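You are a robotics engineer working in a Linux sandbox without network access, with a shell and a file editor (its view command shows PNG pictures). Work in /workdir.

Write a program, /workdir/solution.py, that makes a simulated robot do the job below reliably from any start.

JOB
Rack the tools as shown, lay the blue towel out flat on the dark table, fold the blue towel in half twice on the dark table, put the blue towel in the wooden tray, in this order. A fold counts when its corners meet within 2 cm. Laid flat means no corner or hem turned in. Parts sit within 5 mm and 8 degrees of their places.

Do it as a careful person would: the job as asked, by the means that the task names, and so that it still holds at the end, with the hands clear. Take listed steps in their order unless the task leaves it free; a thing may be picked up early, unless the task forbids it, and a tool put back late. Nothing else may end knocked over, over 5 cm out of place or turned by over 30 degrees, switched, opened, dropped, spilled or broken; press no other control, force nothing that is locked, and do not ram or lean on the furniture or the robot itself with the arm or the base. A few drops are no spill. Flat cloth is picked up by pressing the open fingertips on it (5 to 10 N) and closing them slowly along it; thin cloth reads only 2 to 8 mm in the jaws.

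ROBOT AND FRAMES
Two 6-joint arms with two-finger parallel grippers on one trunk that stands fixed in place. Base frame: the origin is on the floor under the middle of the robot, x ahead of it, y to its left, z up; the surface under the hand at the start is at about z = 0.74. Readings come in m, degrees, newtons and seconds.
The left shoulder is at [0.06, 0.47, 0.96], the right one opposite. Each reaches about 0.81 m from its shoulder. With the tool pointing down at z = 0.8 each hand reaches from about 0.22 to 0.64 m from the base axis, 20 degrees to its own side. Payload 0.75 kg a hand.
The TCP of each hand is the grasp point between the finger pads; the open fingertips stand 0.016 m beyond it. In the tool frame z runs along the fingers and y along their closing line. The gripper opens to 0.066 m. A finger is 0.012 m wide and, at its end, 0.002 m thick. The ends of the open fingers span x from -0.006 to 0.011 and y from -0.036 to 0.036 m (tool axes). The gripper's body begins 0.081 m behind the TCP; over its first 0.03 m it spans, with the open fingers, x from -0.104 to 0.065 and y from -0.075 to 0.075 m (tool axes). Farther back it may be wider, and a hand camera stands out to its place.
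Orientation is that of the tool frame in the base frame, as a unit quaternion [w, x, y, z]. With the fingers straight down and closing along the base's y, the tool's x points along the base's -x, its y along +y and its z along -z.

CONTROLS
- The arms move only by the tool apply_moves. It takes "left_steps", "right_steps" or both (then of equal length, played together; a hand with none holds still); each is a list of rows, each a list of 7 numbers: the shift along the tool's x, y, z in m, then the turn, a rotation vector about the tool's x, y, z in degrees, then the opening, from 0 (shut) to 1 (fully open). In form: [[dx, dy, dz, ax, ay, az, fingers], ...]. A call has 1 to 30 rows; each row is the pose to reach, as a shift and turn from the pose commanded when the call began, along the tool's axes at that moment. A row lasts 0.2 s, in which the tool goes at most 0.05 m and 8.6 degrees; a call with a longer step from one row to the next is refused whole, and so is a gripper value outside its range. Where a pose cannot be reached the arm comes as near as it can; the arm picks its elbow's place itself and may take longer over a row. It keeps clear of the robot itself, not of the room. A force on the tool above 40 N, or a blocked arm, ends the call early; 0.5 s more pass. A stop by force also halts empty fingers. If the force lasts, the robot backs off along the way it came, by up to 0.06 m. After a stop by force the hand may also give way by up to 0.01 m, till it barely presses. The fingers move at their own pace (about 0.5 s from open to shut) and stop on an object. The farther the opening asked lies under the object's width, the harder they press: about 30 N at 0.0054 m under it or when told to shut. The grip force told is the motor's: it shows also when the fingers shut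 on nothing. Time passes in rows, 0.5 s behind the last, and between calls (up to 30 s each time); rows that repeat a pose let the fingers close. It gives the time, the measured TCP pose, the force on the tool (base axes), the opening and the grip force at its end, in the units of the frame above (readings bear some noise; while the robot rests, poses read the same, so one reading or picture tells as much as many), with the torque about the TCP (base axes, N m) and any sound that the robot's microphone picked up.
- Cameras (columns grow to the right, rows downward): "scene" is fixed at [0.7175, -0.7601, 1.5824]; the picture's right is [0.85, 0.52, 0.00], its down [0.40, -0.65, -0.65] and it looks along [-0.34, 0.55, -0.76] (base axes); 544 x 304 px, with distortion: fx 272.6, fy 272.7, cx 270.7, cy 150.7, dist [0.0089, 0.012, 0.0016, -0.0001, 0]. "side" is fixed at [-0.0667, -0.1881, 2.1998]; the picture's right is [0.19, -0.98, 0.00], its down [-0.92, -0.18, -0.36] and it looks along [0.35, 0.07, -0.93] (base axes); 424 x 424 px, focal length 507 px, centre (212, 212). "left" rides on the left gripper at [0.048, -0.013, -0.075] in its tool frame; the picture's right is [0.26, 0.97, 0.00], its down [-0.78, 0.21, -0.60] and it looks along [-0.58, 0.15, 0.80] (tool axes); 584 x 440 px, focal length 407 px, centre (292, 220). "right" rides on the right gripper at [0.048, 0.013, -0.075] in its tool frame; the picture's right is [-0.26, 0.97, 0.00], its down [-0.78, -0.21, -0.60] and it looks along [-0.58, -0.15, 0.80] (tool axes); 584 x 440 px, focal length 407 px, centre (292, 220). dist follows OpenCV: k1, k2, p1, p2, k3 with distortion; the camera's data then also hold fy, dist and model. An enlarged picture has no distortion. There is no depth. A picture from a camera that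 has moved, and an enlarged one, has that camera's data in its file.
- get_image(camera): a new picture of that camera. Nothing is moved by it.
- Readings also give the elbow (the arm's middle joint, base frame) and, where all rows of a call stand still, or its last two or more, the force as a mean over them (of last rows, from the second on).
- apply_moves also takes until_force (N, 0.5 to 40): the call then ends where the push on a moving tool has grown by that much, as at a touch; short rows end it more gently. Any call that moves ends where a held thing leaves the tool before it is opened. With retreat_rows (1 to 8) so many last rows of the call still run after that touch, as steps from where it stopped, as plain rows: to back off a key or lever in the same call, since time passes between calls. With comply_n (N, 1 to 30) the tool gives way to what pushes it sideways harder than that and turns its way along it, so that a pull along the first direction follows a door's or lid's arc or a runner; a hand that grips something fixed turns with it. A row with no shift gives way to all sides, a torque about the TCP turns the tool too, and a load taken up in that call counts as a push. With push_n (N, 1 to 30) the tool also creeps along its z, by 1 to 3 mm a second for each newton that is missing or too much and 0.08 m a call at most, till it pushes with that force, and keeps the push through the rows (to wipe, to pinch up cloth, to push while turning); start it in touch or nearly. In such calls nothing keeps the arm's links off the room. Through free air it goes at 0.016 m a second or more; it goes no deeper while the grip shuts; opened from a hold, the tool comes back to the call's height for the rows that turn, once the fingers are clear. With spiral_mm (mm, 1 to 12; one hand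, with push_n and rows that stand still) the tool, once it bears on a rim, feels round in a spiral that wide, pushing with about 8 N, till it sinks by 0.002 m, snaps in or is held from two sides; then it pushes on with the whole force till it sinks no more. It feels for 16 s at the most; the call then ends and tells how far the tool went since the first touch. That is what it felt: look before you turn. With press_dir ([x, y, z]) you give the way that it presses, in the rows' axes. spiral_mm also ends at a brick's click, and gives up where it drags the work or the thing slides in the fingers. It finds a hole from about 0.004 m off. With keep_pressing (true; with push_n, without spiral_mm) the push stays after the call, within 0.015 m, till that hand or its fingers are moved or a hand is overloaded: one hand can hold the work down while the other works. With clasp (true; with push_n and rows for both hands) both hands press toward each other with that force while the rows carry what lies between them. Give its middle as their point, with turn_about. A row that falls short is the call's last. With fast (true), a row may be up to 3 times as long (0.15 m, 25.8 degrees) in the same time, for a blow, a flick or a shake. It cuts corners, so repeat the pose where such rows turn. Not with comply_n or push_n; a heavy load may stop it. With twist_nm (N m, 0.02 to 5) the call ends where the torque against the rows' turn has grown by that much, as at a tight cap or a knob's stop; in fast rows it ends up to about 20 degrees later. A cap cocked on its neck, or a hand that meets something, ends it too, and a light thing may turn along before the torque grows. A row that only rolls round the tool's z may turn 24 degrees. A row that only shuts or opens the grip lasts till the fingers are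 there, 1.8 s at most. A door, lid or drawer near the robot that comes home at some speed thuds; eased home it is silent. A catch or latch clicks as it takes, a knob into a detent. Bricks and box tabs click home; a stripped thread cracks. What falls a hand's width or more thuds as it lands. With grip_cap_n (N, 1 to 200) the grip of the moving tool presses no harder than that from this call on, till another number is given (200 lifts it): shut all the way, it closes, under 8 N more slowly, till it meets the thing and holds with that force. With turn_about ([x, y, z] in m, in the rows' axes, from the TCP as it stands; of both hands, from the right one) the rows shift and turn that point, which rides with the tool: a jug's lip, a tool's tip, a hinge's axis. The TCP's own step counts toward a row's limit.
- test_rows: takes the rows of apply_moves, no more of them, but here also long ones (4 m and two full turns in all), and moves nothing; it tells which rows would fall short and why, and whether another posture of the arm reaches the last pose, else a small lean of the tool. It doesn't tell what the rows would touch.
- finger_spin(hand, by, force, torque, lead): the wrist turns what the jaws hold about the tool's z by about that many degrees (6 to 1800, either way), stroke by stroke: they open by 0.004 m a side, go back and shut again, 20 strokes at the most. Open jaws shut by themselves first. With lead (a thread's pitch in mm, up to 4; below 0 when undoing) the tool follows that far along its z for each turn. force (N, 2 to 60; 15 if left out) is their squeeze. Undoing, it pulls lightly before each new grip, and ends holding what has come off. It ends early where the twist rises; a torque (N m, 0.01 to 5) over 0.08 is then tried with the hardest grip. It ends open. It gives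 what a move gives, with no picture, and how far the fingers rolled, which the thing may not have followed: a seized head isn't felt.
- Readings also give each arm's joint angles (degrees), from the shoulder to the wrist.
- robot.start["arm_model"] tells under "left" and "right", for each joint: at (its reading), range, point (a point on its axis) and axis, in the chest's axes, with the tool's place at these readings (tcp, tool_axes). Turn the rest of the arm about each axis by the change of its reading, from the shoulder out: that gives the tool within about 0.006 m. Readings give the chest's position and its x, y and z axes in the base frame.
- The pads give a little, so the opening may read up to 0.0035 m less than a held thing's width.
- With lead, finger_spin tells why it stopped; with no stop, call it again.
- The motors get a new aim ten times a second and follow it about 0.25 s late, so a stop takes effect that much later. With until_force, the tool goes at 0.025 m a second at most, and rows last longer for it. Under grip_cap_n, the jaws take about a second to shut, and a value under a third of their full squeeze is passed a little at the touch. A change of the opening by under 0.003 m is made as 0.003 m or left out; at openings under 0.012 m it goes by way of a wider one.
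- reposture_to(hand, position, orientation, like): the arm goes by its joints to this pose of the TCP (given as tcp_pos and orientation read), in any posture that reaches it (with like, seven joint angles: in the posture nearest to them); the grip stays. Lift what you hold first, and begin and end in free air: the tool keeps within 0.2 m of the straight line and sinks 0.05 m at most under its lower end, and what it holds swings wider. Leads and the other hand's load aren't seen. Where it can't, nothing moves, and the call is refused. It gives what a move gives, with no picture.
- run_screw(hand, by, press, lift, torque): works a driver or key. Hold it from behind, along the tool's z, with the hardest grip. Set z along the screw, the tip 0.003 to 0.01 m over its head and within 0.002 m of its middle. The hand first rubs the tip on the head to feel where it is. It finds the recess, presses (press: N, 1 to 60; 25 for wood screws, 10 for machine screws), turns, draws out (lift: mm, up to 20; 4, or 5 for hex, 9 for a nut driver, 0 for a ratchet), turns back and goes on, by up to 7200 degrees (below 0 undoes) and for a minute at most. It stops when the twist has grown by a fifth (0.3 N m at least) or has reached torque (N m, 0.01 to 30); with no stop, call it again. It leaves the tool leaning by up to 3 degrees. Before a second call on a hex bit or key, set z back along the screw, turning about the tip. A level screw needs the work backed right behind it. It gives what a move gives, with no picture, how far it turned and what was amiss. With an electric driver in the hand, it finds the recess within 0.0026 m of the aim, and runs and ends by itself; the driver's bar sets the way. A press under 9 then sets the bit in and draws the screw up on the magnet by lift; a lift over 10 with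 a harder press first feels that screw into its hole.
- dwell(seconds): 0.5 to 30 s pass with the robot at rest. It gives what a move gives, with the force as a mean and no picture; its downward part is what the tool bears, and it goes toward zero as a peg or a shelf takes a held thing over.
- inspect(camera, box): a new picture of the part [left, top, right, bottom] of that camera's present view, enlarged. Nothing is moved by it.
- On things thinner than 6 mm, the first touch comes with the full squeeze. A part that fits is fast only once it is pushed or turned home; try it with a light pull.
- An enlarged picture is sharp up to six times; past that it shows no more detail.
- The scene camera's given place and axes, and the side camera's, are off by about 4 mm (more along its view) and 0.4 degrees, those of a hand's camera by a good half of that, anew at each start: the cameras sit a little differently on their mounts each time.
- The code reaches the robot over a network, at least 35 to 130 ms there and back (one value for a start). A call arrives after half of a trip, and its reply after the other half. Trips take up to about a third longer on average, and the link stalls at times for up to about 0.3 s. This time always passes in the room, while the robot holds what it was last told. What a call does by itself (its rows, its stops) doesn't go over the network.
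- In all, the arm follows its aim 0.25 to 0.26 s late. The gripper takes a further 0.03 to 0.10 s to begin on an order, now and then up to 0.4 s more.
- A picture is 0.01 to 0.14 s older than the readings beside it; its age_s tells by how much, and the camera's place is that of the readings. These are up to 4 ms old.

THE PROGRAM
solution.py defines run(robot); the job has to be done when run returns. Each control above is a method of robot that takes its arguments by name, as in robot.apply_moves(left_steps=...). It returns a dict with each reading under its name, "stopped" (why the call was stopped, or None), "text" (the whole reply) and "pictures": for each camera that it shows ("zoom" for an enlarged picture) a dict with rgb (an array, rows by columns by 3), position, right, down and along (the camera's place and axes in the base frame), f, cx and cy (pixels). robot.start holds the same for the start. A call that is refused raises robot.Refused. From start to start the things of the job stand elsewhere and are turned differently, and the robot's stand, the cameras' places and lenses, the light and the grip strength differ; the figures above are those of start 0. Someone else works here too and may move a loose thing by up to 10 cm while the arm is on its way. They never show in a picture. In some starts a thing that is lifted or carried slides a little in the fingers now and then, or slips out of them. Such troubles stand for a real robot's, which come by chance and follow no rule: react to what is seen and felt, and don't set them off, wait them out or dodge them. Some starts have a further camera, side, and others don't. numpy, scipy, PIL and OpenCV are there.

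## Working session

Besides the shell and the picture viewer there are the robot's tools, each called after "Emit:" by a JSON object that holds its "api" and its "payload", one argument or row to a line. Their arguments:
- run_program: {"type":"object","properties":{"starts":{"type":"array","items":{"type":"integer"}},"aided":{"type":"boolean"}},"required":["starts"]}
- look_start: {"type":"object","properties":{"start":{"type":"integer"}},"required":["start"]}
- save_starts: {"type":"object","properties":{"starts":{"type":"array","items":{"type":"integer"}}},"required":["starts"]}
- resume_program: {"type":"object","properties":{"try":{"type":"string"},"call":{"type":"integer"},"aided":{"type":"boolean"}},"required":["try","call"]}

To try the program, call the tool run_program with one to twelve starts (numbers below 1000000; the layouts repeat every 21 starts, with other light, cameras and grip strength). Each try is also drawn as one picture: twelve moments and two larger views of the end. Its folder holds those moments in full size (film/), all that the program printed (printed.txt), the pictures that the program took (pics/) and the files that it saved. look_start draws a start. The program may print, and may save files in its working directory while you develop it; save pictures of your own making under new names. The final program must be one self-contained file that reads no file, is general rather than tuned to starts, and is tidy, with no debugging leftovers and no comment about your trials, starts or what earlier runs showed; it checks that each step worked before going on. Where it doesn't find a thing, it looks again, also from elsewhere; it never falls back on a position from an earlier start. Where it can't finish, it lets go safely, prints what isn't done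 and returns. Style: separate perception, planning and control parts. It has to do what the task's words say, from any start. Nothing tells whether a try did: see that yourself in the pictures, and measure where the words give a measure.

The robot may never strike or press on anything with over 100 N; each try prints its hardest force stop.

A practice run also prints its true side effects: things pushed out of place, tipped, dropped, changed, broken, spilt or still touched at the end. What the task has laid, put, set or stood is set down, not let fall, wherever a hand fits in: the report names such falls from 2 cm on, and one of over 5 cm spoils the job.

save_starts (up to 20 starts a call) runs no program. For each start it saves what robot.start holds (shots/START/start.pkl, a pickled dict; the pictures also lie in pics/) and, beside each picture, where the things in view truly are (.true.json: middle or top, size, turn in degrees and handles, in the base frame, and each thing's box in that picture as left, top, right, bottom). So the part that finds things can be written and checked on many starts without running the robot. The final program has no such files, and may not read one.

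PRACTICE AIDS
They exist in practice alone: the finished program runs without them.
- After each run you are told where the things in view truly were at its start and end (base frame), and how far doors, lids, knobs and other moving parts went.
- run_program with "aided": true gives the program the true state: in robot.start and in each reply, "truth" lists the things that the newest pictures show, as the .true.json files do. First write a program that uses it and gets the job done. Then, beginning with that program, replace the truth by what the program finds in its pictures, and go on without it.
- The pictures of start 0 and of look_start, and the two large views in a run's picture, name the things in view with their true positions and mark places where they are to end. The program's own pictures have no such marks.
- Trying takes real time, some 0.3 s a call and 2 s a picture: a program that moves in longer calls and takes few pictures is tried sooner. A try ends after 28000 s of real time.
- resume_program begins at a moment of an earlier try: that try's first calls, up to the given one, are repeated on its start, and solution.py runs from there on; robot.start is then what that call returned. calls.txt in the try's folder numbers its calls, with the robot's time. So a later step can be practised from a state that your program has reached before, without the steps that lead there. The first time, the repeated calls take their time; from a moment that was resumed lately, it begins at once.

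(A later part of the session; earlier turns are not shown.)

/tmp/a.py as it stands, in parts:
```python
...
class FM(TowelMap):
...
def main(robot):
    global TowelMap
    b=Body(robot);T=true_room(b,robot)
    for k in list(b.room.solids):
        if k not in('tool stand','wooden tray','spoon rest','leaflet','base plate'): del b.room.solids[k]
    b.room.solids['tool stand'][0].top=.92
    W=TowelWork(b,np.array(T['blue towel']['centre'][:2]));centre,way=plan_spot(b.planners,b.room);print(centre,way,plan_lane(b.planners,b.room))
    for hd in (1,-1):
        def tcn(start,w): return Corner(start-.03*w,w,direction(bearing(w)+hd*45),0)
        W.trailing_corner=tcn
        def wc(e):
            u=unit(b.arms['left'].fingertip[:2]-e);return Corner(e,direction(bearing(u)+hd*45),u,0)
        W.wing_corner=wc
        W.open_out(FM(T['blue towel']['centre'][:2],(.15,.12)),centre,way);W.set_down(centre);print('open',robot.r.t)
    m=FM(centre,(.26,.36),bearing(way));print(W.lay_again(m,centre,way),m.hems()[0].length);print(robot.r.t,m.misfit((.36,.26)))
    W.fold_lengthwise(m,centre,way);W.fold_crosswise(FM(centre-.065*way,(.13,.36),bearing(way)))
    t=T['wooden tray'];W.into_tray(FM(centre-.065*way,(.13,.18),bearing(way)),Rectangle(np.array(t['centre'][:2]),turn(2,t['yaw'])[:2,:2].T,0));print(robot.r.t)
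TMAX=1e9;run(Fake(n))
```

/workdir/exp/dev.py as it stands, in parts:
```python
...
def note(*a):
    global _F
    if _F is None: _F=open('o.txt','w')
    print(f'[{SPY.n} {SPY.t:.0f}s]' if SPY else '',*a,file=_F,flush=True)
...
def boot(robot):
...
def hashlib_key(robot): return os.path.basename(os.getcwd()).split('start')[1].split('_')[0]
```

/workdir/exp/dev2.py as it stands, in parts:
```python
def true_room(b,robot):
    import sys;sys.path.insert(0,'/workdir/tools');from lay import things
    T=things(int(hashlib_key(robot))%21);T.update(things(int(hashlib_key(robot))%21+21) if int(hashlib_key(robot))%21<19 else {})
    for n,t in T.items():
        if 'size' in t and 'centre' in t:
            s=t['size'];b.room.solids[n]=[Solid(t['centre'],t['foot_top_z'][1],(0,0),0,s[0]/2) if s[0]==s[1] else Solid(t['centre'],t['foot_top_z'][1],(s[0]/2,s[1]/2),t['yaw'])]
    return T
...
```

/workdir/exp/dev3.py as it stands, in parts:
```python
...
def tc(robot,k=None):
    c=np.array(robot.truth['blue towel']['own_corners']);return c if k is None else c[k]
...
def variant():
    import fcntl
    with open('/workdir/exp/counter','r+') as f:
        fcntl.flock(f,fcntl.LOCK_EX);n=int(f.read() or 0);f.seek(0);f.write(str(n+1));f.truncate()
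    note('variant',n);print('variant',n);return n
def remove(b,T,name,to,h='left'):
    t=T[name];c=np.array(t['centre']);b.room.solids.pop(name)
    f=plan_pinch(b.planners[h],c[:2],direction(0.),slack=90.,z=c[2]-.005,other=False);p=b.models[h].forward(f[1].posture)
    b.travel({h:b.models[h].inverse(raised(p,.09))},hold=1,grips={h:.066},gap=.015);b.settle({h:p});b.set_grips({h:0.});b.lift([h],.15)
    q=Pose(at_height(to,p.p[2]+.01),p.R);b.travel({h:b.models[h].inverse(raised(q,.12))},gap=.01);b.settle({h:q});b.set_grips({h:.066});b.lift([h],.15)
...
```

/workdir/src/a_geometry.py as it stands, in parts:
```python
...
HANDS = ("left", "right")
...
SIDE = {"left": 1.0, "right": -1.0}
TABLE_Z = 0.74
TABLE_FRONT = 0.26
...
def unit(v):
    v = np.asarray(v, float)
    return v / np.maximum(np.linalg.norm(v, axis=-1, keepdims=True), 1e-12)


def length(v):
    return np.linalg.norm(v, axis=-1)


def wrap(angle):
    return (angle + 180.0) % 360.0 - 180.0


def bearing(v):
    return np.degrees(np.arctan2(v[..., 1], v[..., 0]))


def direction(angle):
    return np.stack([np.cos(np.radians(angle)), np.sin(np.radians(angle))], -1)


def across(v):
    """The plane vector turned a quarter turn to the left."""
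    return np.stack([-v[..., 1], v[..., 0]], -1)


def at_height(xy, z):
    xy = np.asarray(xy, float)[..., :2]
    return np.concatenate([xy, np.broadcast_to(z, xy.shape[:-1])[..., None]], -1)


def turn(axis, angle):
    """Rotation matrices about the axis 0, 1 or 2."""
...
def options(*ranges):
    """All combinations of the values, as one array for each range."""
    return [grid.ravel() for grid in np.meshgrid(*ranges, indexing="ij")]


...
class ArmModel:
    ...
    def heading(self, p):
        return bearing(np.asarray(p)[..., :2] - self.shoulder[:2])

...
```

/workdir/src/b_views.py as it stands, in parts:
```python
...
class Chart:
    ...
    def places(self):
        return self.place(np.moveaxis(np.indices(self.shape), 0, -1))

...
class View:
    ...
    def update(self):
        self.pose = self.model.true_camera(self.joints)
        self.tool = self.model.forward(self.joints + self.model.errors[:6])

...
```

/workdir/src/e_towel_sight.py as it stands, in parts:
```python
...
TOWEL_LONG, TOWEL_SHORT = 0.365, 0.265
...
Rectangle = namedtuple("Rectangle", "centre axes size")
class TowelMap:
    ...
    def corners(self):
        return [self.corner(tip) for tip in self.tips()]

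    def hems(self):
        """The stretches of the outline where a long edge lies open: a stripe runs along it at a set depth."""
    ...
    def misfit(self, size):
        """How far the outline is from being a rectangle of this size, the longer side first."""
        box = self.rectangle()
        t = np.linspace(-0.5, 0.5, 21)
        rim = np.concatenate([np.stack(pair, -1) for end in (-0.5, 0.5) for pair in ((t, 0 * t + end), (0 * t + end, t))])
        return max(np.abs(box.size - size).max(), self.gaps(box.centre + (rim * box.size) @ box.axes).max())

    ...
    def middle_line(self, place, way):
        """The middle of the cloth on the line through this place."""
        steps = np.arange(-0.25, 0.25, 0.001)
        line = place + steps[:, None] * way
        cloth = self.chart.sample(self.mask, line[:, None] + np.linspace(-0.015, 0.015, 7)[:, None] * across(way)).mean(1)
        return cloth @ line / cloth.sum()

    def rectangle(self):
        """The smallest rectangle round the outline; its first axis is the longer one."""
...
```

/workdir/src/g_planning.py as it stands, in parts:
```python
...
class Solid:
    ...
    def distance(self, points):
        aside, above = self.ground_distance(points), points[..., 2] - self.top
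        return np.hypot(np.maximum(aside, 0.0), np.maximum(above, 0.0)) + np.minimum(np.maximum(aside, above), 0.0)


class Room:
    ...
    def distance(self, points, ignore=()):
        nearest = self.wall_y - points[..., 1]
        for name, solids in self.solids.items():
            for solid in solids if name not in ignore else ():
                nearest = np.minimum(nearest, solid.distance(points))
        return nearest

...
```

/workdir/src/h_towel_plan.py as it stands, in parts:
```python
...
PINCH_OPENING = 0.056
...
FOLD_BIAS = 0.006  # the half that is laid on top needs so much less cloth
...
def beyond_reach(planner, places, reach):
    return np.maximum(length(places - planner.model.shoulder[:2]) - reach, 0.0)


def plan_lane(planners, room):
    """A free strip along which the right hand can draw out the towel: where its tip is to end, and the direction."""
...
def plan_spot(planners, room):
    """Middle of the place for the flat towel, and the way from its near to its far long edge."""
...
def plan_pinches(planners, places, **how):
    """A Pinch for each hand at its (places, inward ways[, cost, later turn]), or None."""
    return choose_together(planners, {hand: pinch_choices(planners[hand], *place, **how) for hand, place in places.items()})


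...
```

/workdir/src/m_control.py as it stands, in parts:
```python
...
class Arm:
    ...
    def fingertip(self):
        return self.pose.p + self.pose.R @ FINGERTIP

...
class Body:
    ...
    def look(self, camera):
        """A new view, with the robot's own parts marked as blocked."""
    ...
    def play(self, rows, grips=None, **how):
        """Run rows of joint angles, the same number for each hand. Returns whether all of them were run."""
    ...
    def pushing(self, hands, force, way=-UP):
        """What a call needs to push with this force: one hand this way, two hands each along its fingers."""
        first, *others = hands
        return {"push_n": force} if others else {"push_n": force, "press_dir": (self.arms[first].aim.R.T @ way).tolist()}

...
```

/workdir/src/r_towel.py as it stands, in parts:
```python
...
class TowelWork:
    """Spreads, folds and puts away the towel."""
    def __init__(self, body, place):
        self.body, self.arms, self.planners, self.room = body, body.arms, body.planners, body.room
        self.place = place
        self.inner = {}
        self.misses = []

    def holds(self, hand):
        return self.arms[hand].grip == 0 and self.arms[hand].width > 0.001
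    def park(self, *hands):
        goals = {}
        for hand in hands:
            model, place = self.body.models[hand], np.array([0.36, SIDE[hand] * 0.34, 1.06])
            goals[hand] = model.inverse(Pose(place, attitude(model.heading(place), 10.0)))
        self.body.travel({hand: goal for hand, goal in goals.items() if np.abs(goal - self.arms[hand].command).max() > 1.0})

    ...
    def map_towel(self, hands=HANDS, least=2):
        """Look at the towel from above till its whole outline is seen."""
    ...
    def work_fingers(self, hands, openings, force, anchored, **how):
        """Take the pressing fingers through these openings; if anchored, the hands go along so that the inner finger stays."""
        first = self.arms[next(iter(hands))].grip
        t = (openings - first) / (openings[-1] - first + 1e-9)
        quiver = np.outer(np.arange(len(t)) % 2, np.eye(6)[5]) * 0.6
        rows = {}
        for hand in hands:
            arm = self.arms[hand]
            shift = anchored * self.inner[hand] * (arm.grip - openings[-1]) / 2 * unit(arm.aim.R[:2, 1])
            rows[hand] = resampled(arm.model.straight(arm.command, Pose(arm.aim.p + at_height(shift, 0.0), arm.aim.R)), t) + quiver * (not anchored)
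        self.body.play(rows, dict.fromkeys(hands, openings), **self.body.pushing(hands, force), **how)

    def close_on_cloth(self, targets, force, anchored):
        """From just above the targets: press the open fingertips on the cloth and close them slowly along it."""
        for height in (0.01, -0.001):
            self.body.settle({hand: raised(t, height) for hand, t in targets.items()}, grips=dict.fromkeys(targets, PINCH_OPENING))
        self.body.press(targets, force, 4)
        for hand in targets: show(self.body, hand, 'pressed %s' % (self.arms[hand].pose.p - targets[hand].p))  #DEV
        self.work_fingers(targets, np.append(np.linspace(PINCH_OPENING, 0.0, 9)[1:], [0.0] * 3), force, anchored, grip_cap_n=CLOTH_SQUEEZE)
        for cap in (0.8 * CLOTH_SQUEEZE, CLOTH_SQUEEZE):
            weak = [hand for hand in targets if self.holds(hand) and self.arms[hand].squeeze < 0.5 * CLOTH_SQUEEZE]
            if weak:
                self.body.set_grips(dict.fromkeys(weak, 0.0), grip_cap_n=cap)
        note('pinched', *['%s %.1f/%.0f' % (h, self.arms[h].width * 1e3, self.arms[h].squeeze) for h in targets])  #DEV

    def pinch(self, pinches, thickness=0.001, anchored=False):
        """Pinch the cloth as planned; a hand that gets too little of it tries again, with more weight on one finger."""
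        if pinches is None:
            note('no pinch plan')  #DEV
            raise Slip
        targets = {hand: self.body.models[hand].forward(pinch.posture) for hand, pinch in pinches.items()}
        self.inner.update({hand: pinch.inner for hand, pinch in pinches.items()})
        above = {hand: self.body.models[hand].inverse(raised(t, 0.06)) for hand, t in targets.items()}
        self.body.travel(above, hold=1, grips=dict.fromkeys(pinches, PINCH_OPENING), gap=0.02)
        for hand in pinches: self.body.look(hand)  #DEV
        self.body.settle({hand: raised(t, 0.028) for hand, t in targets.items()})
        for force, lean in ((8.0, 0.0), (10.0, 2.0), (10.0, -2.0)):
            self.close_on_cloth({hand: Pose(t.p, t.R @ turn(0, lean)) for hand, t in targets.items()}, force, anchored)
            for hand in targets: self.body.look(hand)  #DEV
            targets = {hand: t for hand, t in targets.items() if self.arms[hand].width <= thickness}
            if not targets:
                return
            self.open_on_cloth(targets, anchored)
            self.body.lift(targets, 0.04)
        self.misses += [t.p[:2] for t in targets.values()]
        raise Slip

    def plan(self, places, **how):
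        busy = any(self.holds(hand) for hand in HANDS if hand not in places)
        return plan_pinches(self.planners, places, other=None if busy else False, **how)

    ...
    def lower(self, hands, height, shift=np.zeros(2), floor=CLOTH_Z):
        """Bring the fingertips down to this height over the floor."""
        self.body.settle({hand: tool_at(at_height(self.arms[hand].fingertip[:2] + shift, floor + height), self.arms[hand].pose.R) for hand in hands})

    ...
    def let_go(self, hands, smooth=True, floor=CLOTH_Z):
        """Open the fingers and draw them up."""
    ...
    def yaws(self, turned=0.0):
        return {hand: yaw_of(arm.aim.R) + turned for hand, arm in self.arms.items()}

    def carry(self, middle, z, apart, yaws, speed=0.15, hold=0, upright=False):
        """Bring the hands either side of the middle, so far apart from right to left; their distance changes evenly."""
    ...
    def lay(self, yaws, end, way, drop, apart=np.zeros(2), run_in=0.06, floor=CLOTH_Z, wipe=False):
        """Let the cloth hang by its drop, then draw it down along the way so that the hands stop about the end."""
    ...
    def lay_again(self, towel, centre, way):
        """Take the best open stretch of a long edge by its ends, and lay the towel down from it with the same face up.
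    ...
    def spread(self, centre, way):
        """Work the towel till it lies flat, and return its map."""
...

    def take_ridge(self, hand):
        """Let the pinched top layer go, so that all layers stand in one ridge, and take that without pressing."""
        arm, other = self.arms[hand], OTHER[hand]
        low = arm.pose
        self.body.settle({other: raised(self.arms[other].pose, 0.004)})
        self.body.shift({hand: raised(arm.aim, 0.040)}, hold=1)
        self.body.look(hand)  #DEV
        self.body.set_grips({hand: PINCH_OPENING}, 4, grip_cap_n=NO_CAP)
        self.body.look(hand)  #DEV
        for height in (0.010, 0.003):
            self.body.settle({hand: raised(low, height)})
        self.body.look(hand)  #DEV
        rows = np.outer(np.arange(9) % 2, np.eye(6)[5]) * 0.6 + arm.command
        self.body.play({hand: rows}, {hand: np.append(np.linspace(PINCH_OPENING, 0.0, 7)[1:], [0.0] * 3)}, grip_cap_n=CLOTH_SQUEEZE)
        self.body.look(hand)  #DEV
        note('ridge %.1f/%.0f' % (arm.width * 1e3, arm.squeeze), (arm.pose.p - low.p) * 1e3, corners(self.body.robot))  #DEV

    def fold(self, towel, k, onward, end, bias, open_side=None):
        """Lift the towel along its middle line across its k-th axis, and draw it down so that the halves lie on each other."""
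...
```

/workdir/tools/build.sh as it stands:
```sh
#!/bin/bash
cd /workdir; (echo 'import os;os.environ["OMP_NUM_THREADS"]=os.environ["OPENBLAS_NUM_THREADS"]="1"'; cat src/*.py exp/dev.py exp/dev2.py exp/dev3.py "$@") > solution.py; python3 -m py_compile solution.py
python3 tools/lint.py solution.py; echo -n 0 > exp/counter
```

View /workdir/view/a.png

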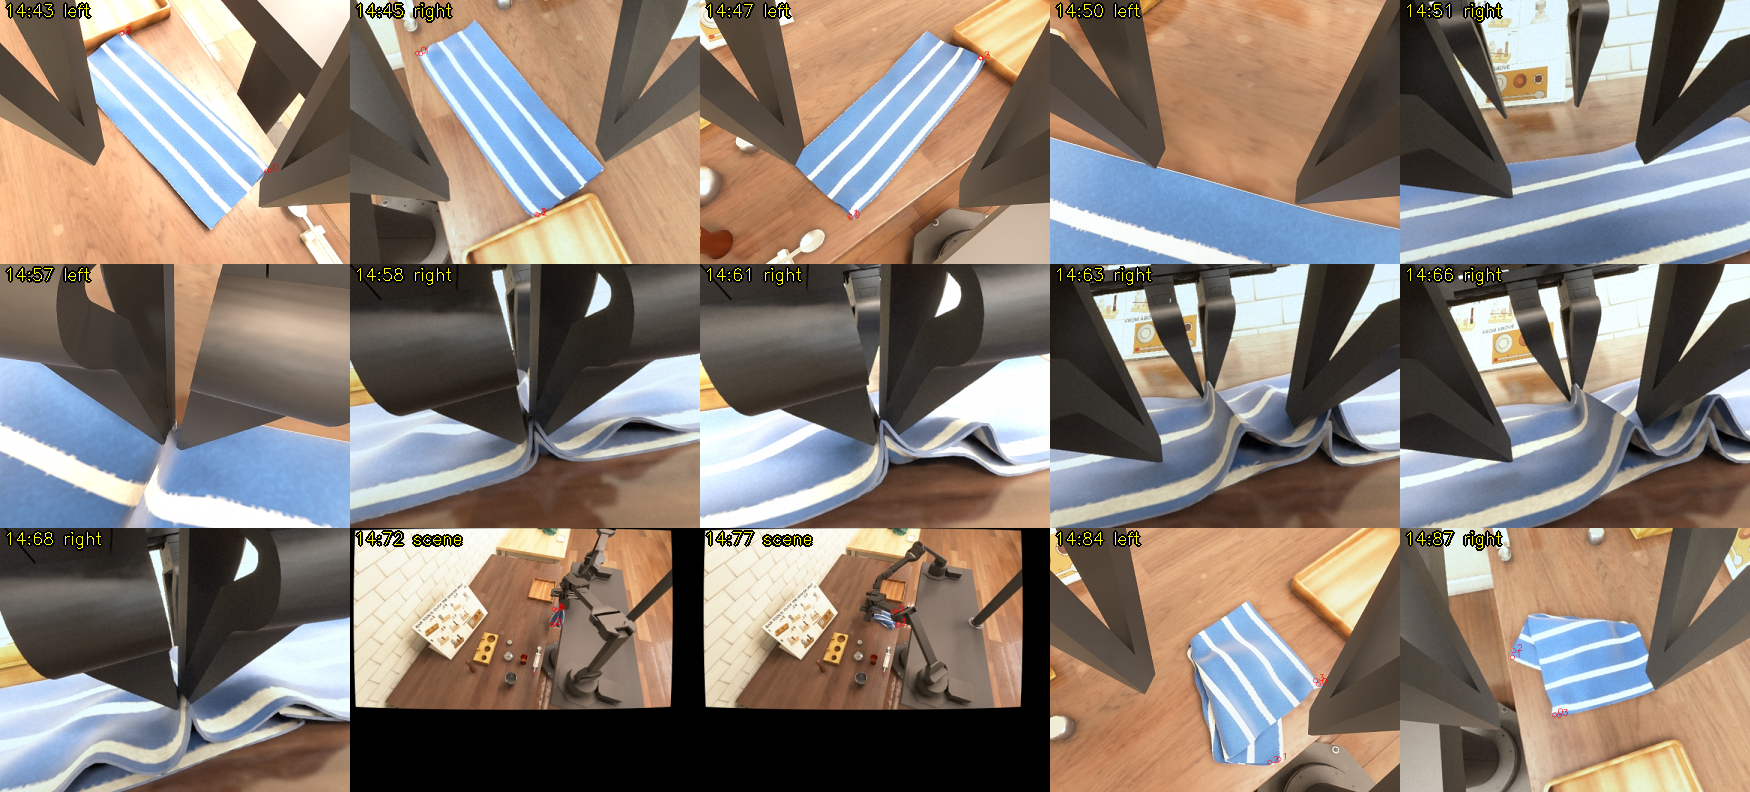

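```bash
cd /workdir; python3 - <<'E'
p='src/h_towel_plan.py';s=open(p).read()
s+='''def lane_cost(room, centre, way, half):
    """How badly things are in the way of cloth that is drawn over the table's edge to these places."""
    u, v = options(np.linspace(-1.0, 1.0, 7) * half[0], np.linspace(-1.0, 1.0, 9) * half[1])
    sheet = centre[:, None] + u[:, None] * way[:, None] + v[:, None] * across(way)[:, None]
    entry = centre - way * ((centre[:, 0] - TABLE_FRONT) / way[:, 0])[:, None]
    lane = np.concatenate([sheet, entry[:, None] + v[:9, None] * [0.0, 1.0]], 1)
    return (np.maximum(0.035 - room.distance(at_height(lane, TABLE_Z), ["base plate"]), 0.0).max(-1)
            + np.maximum(0.07 - room.distance(at_height(lane, 0.85), ["base plate"]), 0.0).max(-1)
            + 2.0 * np.maximum(TABLE_FRONT + 0.02 - sheet[..., 0], 0.0).max(-1))


def plan_strip(planners, room):
    """Middle of the place for the once folded towel, and the way from its open edge to its fold.

    Both hands have to reach its middle line, one behind the other.
    """
    x, y, angle = options(np.arange(0.35, 0.47, 0.01), np.arange(-0.16, 0.16, 0.02), np.arange(-35.0, 36.0, 5.0))
    centre, way = np.stack([x, y], -1), direction(angle)
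    cost = 100.0 * lane_cost(room, centre, way, (TOWEL_SHORT / 4, TOWEL_LONG / 2)) + np.abs(angle) / 50
    ends = {hand: centre + 0.045 * way + SIDE[hand] * (TOWEL_LONG / 2 - 0.025) * across(way) for hand in HANDS}
    cost += 30.0 * sum(beyond_reach(planners[hand], ends[hand], 0.62) for hand in HANDS)
    far_hand = np.where(y + 0.003 * angle > 0, 1.0, -1.0)
    cost += np.abs(y * far_hand - 0.07) * 5.0 + np.abs(angle * far_hand - 25.0) / 30
    best = None
    for i in np.argsort(cost)[:25]:
        side = far_hand[i] * 0.045 * way[i]
        found = plan_pinches(planners, {"left": (centre[i] + side, across(way[i])), "right": (centre[i] - side, across(way[i]))}, slack=0.0, other=False)
        total = cost[i] + (sum(pinch.cost for pinch in found.values()) if found else 100.0)
        if best is None or total < best[0]:
            best = total, centre[i], way[i]
    return best[1:]


def plan_packet(room):
    """Middle of the place for the twice folded towel, which is drawn straight ahead."""
    centre = np.stack(options([0.39], np.arange(-0.12, 0.10, 0.01)), -1)
    way = np.tile([1.0, 0.0], (len(centre), 1))
    return centre[np.argmin(lane_cost(room, centre, way, (TOWEL_LONG / 4, TOWEL_SHORT / 4 + 0.03)) + 0.02 * np.abs(centre[:, 1] + 0.02))]


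'''
open(p,'w').write(s)
p='src/r_towel.py';s=open(p).read()
a=s.index("    def take_ridge(")
s=s[:a]+'''    def fold(self, towel, k, centre, onward, open_side=None):
        """Lift the towel along its middle line across its k-th axis, and draw it down so that the halves lie on each other."""
        box = towel.rectangle()
        way = box.axes[k]
        insets = [0.025 if open_side is None else 0.03 if side * across(way) @ open_side > 0 else 0.015 for side in (1, -1)]
        ends = [towel.middle_line(box.centre + side * (box.size[1 - k] / 2 - inset) * across(way), way) for side, inset in zip((1, -1), insets)]
        plans = []
        for left, right in (ends, ends[::-1]):
            ahead = -across(unit(left - right)) * FOLD_BIAS
            plans.append((self.plan({"left": (left - ahead, way), "right": (right - ahead, way)}, slack=0.0), left - right))
        found, apart = min(plans, key=lambda plan: sum(pinch.cost for pinch in plan[0].values()) if plan[0] else np.inf)
        self.lead = None if open_side is None or not VAR.get('lead') else "right" if apart @ open_side > 0 else "left"  #DEV
        self.force = 8.0 if open_side is None else VAR.get('F', 8.0)  #DEV
        self.pinch(found)
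        self.lead, self.force = None, 8.0  #DEV
        turned = wrap(bearing(across(onward)) - bearing(apart))
        drop = (box.size[k] - PINCH_OPENING) / 2
        self.lay(self.yaws(turned), centre + (drop - box.size[k] / 4) * onward, onward, drop, length(apart) * across(onward), wipe=True)
        self.let_go(HANDS, smooth=False)

    def into_tray(self, towel, tray):
        """Take the folded towel by its last fold and draw it over the tray's rim."""
        box = towel.rectangle()
        outward = box.axes[0] * np.sign(box.axes[0][0])
        edge = towel.middle_line(box.centre + (box.size[0] / 2 - 0.03) * outward, across(outward)) + 0.03 * outward
        self.park("left")
        self.pinch(self.plan({"right": (edge - 0.02 * outward, -outward)}, slack=0.0, anchored=True), anchored=True)
        arm, drop, none = self.arms["right"], TOWEL_LONG / 2 - 0.025, np.zeros(2)
        yaw = min((bearing(tray.axes[0]) + side for side in (-90.0, 90.0)), key=lambda yaw: abs(wrap(yaw - arm.model.heading(tray.centre))))
        way = tray.axes[0] * np.sign(tray.axes[0][1])
        rim = tray.centre - 0.12 * way
        for height in (0.05, drop + 0.10):
            self.carry(arm.fingertip[:2] - 0.3 * min(height, 0.1) * outward, TABLE_Z + height, none, {"right": self.yaws()["right"]})
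        for along, height in ((-0.04, drop + 0.09), (-0.04, drop + 0.015), (0.10, 0.09), (0.18, 0.035)):
            self.carry(rim + along * way, TABLE_Z + height, none, {"right": yaw}, hold=2 * (along < 0))
            note('tray', corners(self.body.robot) if self.body.look('scene') else 0)  #DEV
        self.lower(["right"], 0.008, 0.01 * way, TABLE_Z + 0.008)
        self.let_go(["right"], smooth=False)
'''
s=s.replace("self.body.play(rows, dict.fromkeys(hands, openings), **self.body.pushing(hands, force), **how)","self.body.play(rows, {hand: np.append(openings[3:], [openings[-1]] * 3) if hand == self.lead else openings for hand in hands}, **self.body.pushing(hands, force), **how)")
s=s.replace("self.work_fingers(targets, np.append(np.linspace(PINCH_OPENING, 0.0, 9)[1:], [0.0] * 3), force","self.work_fingers(targets, np.concatenate([[PINCH_OPENING] * 3 * bool(self.lead), np.linspace(PINCH_OPENING, 0.0, 9)[1:], [0.0] * 3]), force")
s=s.replace("((8.0, 0.0), (10.0, 2.0), (10.0, -2.0))","((self.force, 0.0), (10.0, 1.0), (10.0, -1.0))")
s=s.replace("        self.misses = []\n","        self.misses = []\n        self.lead, self.force = None, 8.0  #DEV\n")
open(p,'w').write(s)
E
cat >> exp/dev3.py <<'E'
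VAR={}
def spread_of(robot):
    c=tc(robot);return 'D01 %.0f D23 %.0f D03 %.0f D12 %.0f max %.0f'%(*[1e3*length(c[i]-c[j]) for i,j in ((0,1),(2,3),(0,3),(1,2))],1e3*length(c[:,None]-c).max())
def tray_of(T):
    t=T['wooden tray'];return Rectangle(np.array(t['centre'][:2]),turn(2,t['yaw'])[:2,:2].T,0)
E
cat > exp/cl7.py <<'E'
TMAX=380
def main(robot):
    b,_=boot(robot);T=true_room(b,robot);W=TowelWork(b,np.array(T['blue towel']['centre'][:2]));v=variant()
    VAR.update([{},dict(lead=1),dict(F=13.),dict(lead=1,F=13.)][v%4]);note(VAR)
    if int(hashlib_key(robot))%21==14:
        if robot.start['t']>0: b.room.solids.pop('shaker cap')
        else: remove(b,T,'shaker cap',np.array([.5,.52]))
    centre,way=plan_spot(b.planners,b.room)
    if robot.start['t']>0: W.place=centre;m=W.map_towel()
    else: m=W.spread(centre,way)
    globals()["TMAX"]=robot.t+190;note('FLAT')
    c,w=plan_strip(b.planners,b.room);W.fold(m,1,c,w);W.place=c;m=W.map_towel();note('FOLD1',c,bearing(w),spread_of(robot))
    c=plan_packet(b.room);W.fold(m,0,c,direction(0.),-w);W.place=c;m=W.map_towel();note('FOLD2',spread_of(robot))
    t=tray_of(T);W.into_tray(m,t);W.place=t.centre;W.map_towel();note('TRAY',spread_of(robot))
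E
tools/build.sh exp/cl7.py
python3 - <<'E'
s=open('/tmp/a.py').read()
a=s.index("    W.fold_lengthwise");b=s.index("TMAX=1e9")
s=s[:a]+"""    t0=time.time();c,w=plan_strip(b.planners,b.room);print('strip',c,bearing(w),time.time()-t0);W.fold(m,1,c,w);p=plan_packet(b.room);W.fold(FM(c,(.14,.37),bearing(w)),0,p,direction(0.),-w)
    W.into_tray(FM(p,(.19,.14),0),tray_of(T));print(p,robot.r.t)
"""+s[b:]
s=s.replace("print('open',robot.r.t)","").replace("print(centre,way,plan_lane(b.planners,b.room))","").replace("print(W.lay_again(m,centre,way),m.hems()[0].length);print(robot.r.t,m.misfit((.36,.26)))","W.lay_again(m,centre,way)")
open('/tmp/a.py','w').write(s)
E
for n in 5 14 4 7 18 13 15 3 1 0; do python3 /tmp/a.py $n 2>&1 | tail -4 | tr '\n' ' '; echo; done
```

```text
  File "<string>", line 803, in route Trouble: the left arm finds no free way  wall 2 cpu 2 
  File "<string>", line 1287, in pinch Slip  wall 1 cpu 2 
  File "<string>", line 803, in route Trouble: the left arm finds no free way  wall 2 cpu 2 
UNEASY right -16.81983575134879 [ 43.958   76.926   12.4156  -0.      90.6584 -66.042 ] UNEASY right -18.0 [ 43.958   76.7541  11.2354  -0.      92.0105 -66.042 ] [ 0.39 -0.02] 313.39999999999986 wall 2 cpu 2 
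  File "<string>", line 803, in route Trouble: the left arm finds no free way  wall 2 cpu 2 
  File "<string>", line 803, in route Trouble: the right arm finds no free way  wall 2 cpu 2 
  File "<string>", line 803, in route Trouble: the left arm finds no free way  wall 2 cpu 2 
  File "<string>", line 803, in route Trouble: the left arm finds no free way  wall 2 cpu 2 
  File "<string>", line 922, in plan_holds Trouble: the arms cannot hold the towel there  wall 1 cpu 1 
  File "<string>", line 803, in route Trouble: the right arm finds no free way  wall 2 cpu 2 
```

```bash
cd /workdir; wc -l src/*.py exp/dev*.py exp/cl7.py; cat src/a_geometry.py
```

```text
  268 src/a_geometry.py
  215 src/b_views.py
  197 src/e_towel_sight.py
  152 src/g_planning.py
  131 src/h_towel_plan.py
  208 src/m_control.py
   27 src/p_survey.py
  356 src/r_towel.py
   54 exp/dev.py
    8 exp/dev2.py
   45 exp/dev3.py
   14 exp/cl7.py
 1675 total
"""Rack the bar tools as the leaflet shows, then spread, fold and put away the blue towel.

Parts: geometry and kinematics, perception, planning, control, and the job itself.
Lengths are in metres, angles in degrees unless a name says otherwise, places in the base frame.
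"""
from collections import namedtuple
from contextlib import suppress
from itertools import combinations, product

import cv2
import numpy as np
from scipy import ndimage
from scipy.spatial.transform import Rotation

# ======================================================================================
# Geometry and kinematics
# ======================================================================================

HANDS = ("left", "right")
OTHER = {"left": "right", "right": "left"}
SIDE = {"left": 1.0, "right": -1.0}
TABLE_Z = 0.74
TABLE_FRONT = 0.26
UP = np.array([0.0, 0.0, 1.0])
FINGERS_DOWN = np.diag([-1.0, 1.0, -1.0])
MAX_OPENING = 0.066
TIP_LENGTH = 0.016
CAMERA_PLACE = {"left": np.array([0.0477, -0.0125, -0.075]), "right": np.array([0.0477, 0.0125, -0.075])}

FINGERTIP = np.array([0.003, 0.0, TIP_LENGTH])
PATH_POINTS = 33

# Balls (x, y, z, radius) in the tool frame; a finger's y counts outward from its pad.
FINGER_BALLS = np.array([[-0.002, 0.001, 0.013, 0.003], [0.008, 0.001, 0.013, 0.003], [-0.004, 0.003, 0.0, 0.005],
                         [0.009, 0.003, 0.0, 0.005], [-0.008, 0.006, -0.018, 0.007], [0.013, 0.006, -0.018, 0.007],
                         [-0.012, 0.010, -0.040, 0.010], [0.020, 0.010, -0.040, 0.010], [-0.010, 0.012, -0.064, 0.014],
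                         [0.012, 0.012, -0.064, 0.014]])
GRIPPER_BALLS = np.array([[x, y, -0.096, 0.018] for x in (-0.012, 0.012) for y in np.linspace(-0.06, 0.06, 6)]
                         + [[0.054, y, -0.085, 0.014] for y in (-0.012, 0.012)]
                         + [[0.036, 0.0, -0.090, 0.014], [-0.080, 0.0, -0.113, 0.031], [-0.048, 0.0, -0.122, 0.022],
                            [0.0, 0.0, -0.125, 0.036], [0.0, 0.0, -0.160, 0.044], [0.0, 0.0, -0.200, 0.046]])

Pose = namedtuple("Pose", "p R")


class Trouble(Exception):
    """A step did not work, and no way is left to put it right."""


def unit(v):
    v = np.asarray(v, float)
    return v / np.maximum(np.linalg.norm(v, axis=-1, keepdims=True), 1e-12)


def length(v):
    return np.linalg.norm(v, axis=-1)


def wrap(angle):
    return (angle + 180.0) % 360.0 - 180.0


def bearing(v):
    return np.degrees(np.arctan2(v[..., 1], v[..., 0]))


def direction(angle):
    return np.stack([np.cos(np.radians(angle)), np.sin(np.radians(angle))], -1)


def across(v):
    """The plane vector turned a quarter turn to the left."""
    return np.stack([-v[..., 1], v[..., 0]], -1)


def at_height(xy, z):
    xy = np.asarray(xy, float)[..., :2]
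    return np.concatenate([xy, np.broadcast_to(z, xy.shape[:-1])[..., None]], -1)


def turn(axis, angle):
    """Rotation matrices about the axis 0, 1 or 2."""
    c, s = np.cos(np.radians(angle)), np.sin(np.radians(angle))
    R = np.zeros(np.shape(angle) + (3, 3))
    i, j = (axis + 1) % 3, (axis + 2) % 3
    R[..., axis, axis] = 1.0
    R[..., i, i], R[..., j, j], R[..., j, i], R[..., i, j] = c, c, s, -s
    return R


def from_rotvec(v):
    return Rotation.from_rotvec(v, degrees=True).as_matrix()


def to_rotvec(R):
    return Rotation.from_matrix(R).as_rotvec(degrees=True)


def nearest_rotation(M):
    u, _, vt = np.linalg.svd(M)
    return u @ vt


def attitude(yaw, tilt=0.0, lean=0.0):
    """Tool axes: the camera looks along yaw; the fingers are tilted that way and leant to its left."""
    return turn(2, yaw) @ turn(0, lean) @ turn(1, -np.asarray(tilt)) @ FINGERS_DOWN


def tipped(yaw, toward, angle):
    """Tool axes: first fingers down at this yaw, then tipped by the angle so that they point toward a bearing."""
    return turn(2, toward) @ turn(1, -np.asarray(angle)) @ turn(2, yaw - toward) @ FINGERS_DOWN


def yaw_of(R):
    """The yaw that the tool would have if it were tipped back to fingers down."""
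    return bearing(np.array([R[1, 1] - R[0, 0], -R[1, 0] - R[0, 1]]))


def tool_at(place, R, point=FINGERTIP):
    """The tool pose with these axes that brings a point of the tool to the place."""
    return Pose(place - R @ point, R)


def options(*ranges):
    """All combinations of the values, as one array for each range."""
    return [grid.ravel() for grid in np.meshgrid(*ranges, indexing="ij")]


def raised(pose, height):
    return Pose(pose.p + height * UP, pose.R)


def gauss_newton(residuals, x, steps, rounds, scale=None, robust_rows=None):
    """Minimise squared residuals; the first robust_rows of them count by a Cauchy loss of that scale."""
    x = np.array(x, float)
    for _ in range(rounds):
        r = residuals(x)
        J = np.stack([(residuals(x + d) - r) / d.sum() for d in np.diag(steps)], 1)
        w = np.ones(len(r))
        if scale is not None:
            w[:robust_rows] = 1.0 / (1.0 + (r[:robust_rows] / scale) ** 2)
        x -= np.linalg.lstsq(J * np.sqrt(w)[:, None], r * np.sqrt(w), rcond=None)[0]
    return x


class ArmModel:
    """Kinematics of one arm, with the errors of its joint readings and of its camera's mount."""

    JOINTS = [0, 1, 3, 4, 5, 6]

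    def __init__(self, hand, start):
        model = start["arm_model"][hand]
        chest = np.array(start["chest position"])
        points = np.array(model["point"])[self.JOINTS] + chest
        tcp = np.array(model["tcp"]) + chest
        upper = points[2] - points[1]
        self.hand = hand
        self.shoulder = points[1]
        self.upper = length(upper)
        self.fore = length(points[4] - points[2])
        self.wrist = length(tcp - points[4])
        self.sense = np.sign(model["axis"][0][2])
        outward = upper[:2] @ direction(self.sense * model["at"][0])
        self.crook = np.degrees(np.arctan2(outward, upper[2])) - model["at"][1]
        self.limits = np.array(model["range"])[self.JOINTS]
        axes = nearest_rotation(np.array(model["tool_axes"]).T)
        camera = camera_pose(start["pictures"][hand])
        self.mount = Pose(CAMERA_PLACE[hand], axes.T @ camera.R)
        self.camera_bias = camera.p - tcp - axes @ self.mount.p
        self.errors = np.zeros(12)

    def links(self, q):
        """Elbow, wrist and tool pose at true joint angles."""
        q = np.asarray(q, float)
        heading = turn(2, self.sense * q[..., 0])
        elbow = self.shoulder + self.upper * (heading @ turn(1, q[..., 1] + self.crook))[..., 2]
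        fore = heading @ turn(1, q[..., 1] + q[..., 2] - 90.0)
        wrist = elbow + self.fore * fore[..., 0]
        R = fore @ turn(0, self.sense * q[..., 3]) @ turn(1, q[..., 4]) @ turn(0, self.sense * q[..., 5]) @ turn(1, 90.0)
        return elbow, wrist, Pose(wrist + self.wrist * R[..., 2], R)

    def forward(self, q):
        return self.links(q)[2]

    def inverse(self, pose):
        """Joint angles with the elbow up and the forearm rolled least; a pose too far off gives a straight arm."""
        w = pose.p - self.wrist * pose.R[..., 2] - self.shoulder
        heading = np.degrees(np.arctan2(w[..., 1], w[..., 0]))
        d = length(w)
        a, b = self.upper, self.fore
        at_shoulder = np.degrees(np.arccos(np.clip((a * a + d * d - b * b) / (2 * a * d), -1, 1)))
        at_elbow = np.degrees(np.arccos(np.clip((d * d - a * a - b * b) / (2 * a * b), -1, 1)))
        q2 = np.degrees(np.arctan2(length(w[..., :2]), w[..., 2])) - at_shoulder - self.crook
        q3 = at_elbow + self.crook
        M = np.swapaxes(turn(2, heading) @ turn(1, q2 + q3 - 90.0), -1, -2) @ pose.R @ turn(1, -90.0)
        way = np.where(M[..., 2, 0] > 0, -1.0, 1.0)
        q4 = np.degrees(np.arctan2(way * M[..., 1, 0], -way * M[..., 2, 0]))
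        q5 = way * np.degrees(np.arccos(np.clip(M[..., 0, 0], -1, 1)))
        q6 = np.degrees(np.arctan2(way * M[..., 0, 1], way * M[..., 0, 2]))
        return np.stack([self.sense * heading, q2, q3, self.sense * q4, q5, self.sense * q6], -1)

    def ease(self, q):
        """Degrees left to the nearest joint limit, straight elbow or far-rolled forearm."""
        read = q - self.errors[:6]
        room = np.minimum(read - self.limits[:, 0], self.limits[:, 1] - read).min(-1) - 3.0
        return np.minimum(room, np.minimum(q[..., 2] - self.crook - 18.0, 75.0 - np.abs(q[..., 3])))

    def heading(self, p):
        return bearing(np.asarray(p)[..., :2] - self.shoulder[:2])

    def true_joints(self, read, angles):
        """True joint angles for a pose as read; the coarser angle readings settle a nearly straight wrist."""
        q = np.array(angles, float)[self.JOINTS]
        fine = self.inverse(read)
        return (fine if np.abs(fine - q).max() < 2.0 else q) + self.errors[:6]

    def camera_joints(self, camera):
        """The joint readings at which the camera is said to have this pose."""
        R = camera.R @ self.mount.R.T
        return self.inverse(Pose(camera.p - self.camera_bias - R @ self.mount.p, R))

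    def true_camera(self, joints, errors=None):
        e = self.errors if errors is None else errors
        tool = self.forward(joints + e[:6])
        return Pose(tool.p + tool.R @ (self.mount.p + e[6:9]), tool.R @ from_rotvec(e[9:]) @ self.mount.R)

    def glide(self, start, end, points=None, turning=None):
        """Joint path on which the TCP goes straight, or through the points, while the wrist joints turn evenly."""
        if points is None:
            points = np.linspace(self.forward(start).p, self.forward(end).p, PATH_POINTS)
        if turning is None:
            turning = np.linspace(0.0, 1.0, len(points))
        q = start + turning[:, None] * (end - start)
        for _ in range(7):
            p = self.forward(q).p
            J = np.stack([(self.forward(q + 0.01 * step).p - p) / 0.01 for step in np.eye(6)[:3]], -1)
            pull = np.linalg.solve(J @ np.swapaxes(J, 1, 2) + 1e-8 * np.eye(3), (points - p)[..., None])
            q[:, :3] += np.clip((np.swapaxes(J, 1, 2) @ pull)[..., 0], -15.0, 15.0)
        return q

    def straight(self, start, pose):
        """Joint path on which the tool shifts and turns evenly to a pose nearby."""
        p, R = self.forward(start)
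        t = np.linspace(0.0, 1.0, PATH_POINTS)[:, None]
        return self.inverse(Pose(p + t * (pose.p - p), from_rotvec(t * to_rotvec(pose.R @ R.T)) @ R))

    def balls(self, q, opening):
        """Centres and radii of balls that cover the fingers, the gripper and the arm."""
        elbow, wrist, tool = self.links(q)
        finger = FINGER_BALLS + [0.0, opening / 2, 0.0, 0.0]
        hand = np.concatenate([finger, finger * [1.0, -1.0, 1.0, 1.0], GRIPPER_BALLS])
        t = np.linspace(0.0, 1.0, 7)[1:, None]
        centres = [tool.p[..., None, :] + hand[:, :3] @ np.swapaxes(tool.R, -1, -2),
                   wrist[..., None, :] + t * (elbow - wrist)[..., None, :]]
        return np.concatenate(centres, -2), np.append(hand[:, 3], [0.042] * len(t))

    def looking_at(self, target, yaw, pitch, distance, lean=0.0):
        """The tool pose that puts the target between the fingers in the picture, seen pitch degrees off the vertical."""
        sight = unit(np.array([0.0, 0.0, TIP_LENGTH]) - self.mount.p)
        R = attitude(yaw, pitch - np.degrees(np.arctan2(-sight[0], sight[2])), lean)
        return Pose(np.asarray(target) - R @ self.mount.p - np.asarray(distance)[..., None] * (R @ sight), R)


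def camera_pose(picture):
    axes = np.array([picture["right"], picture["down"], picture["along"]], float).T
    return Pose(np.array(picture["position"], float), nearest_rotation(axes))
```

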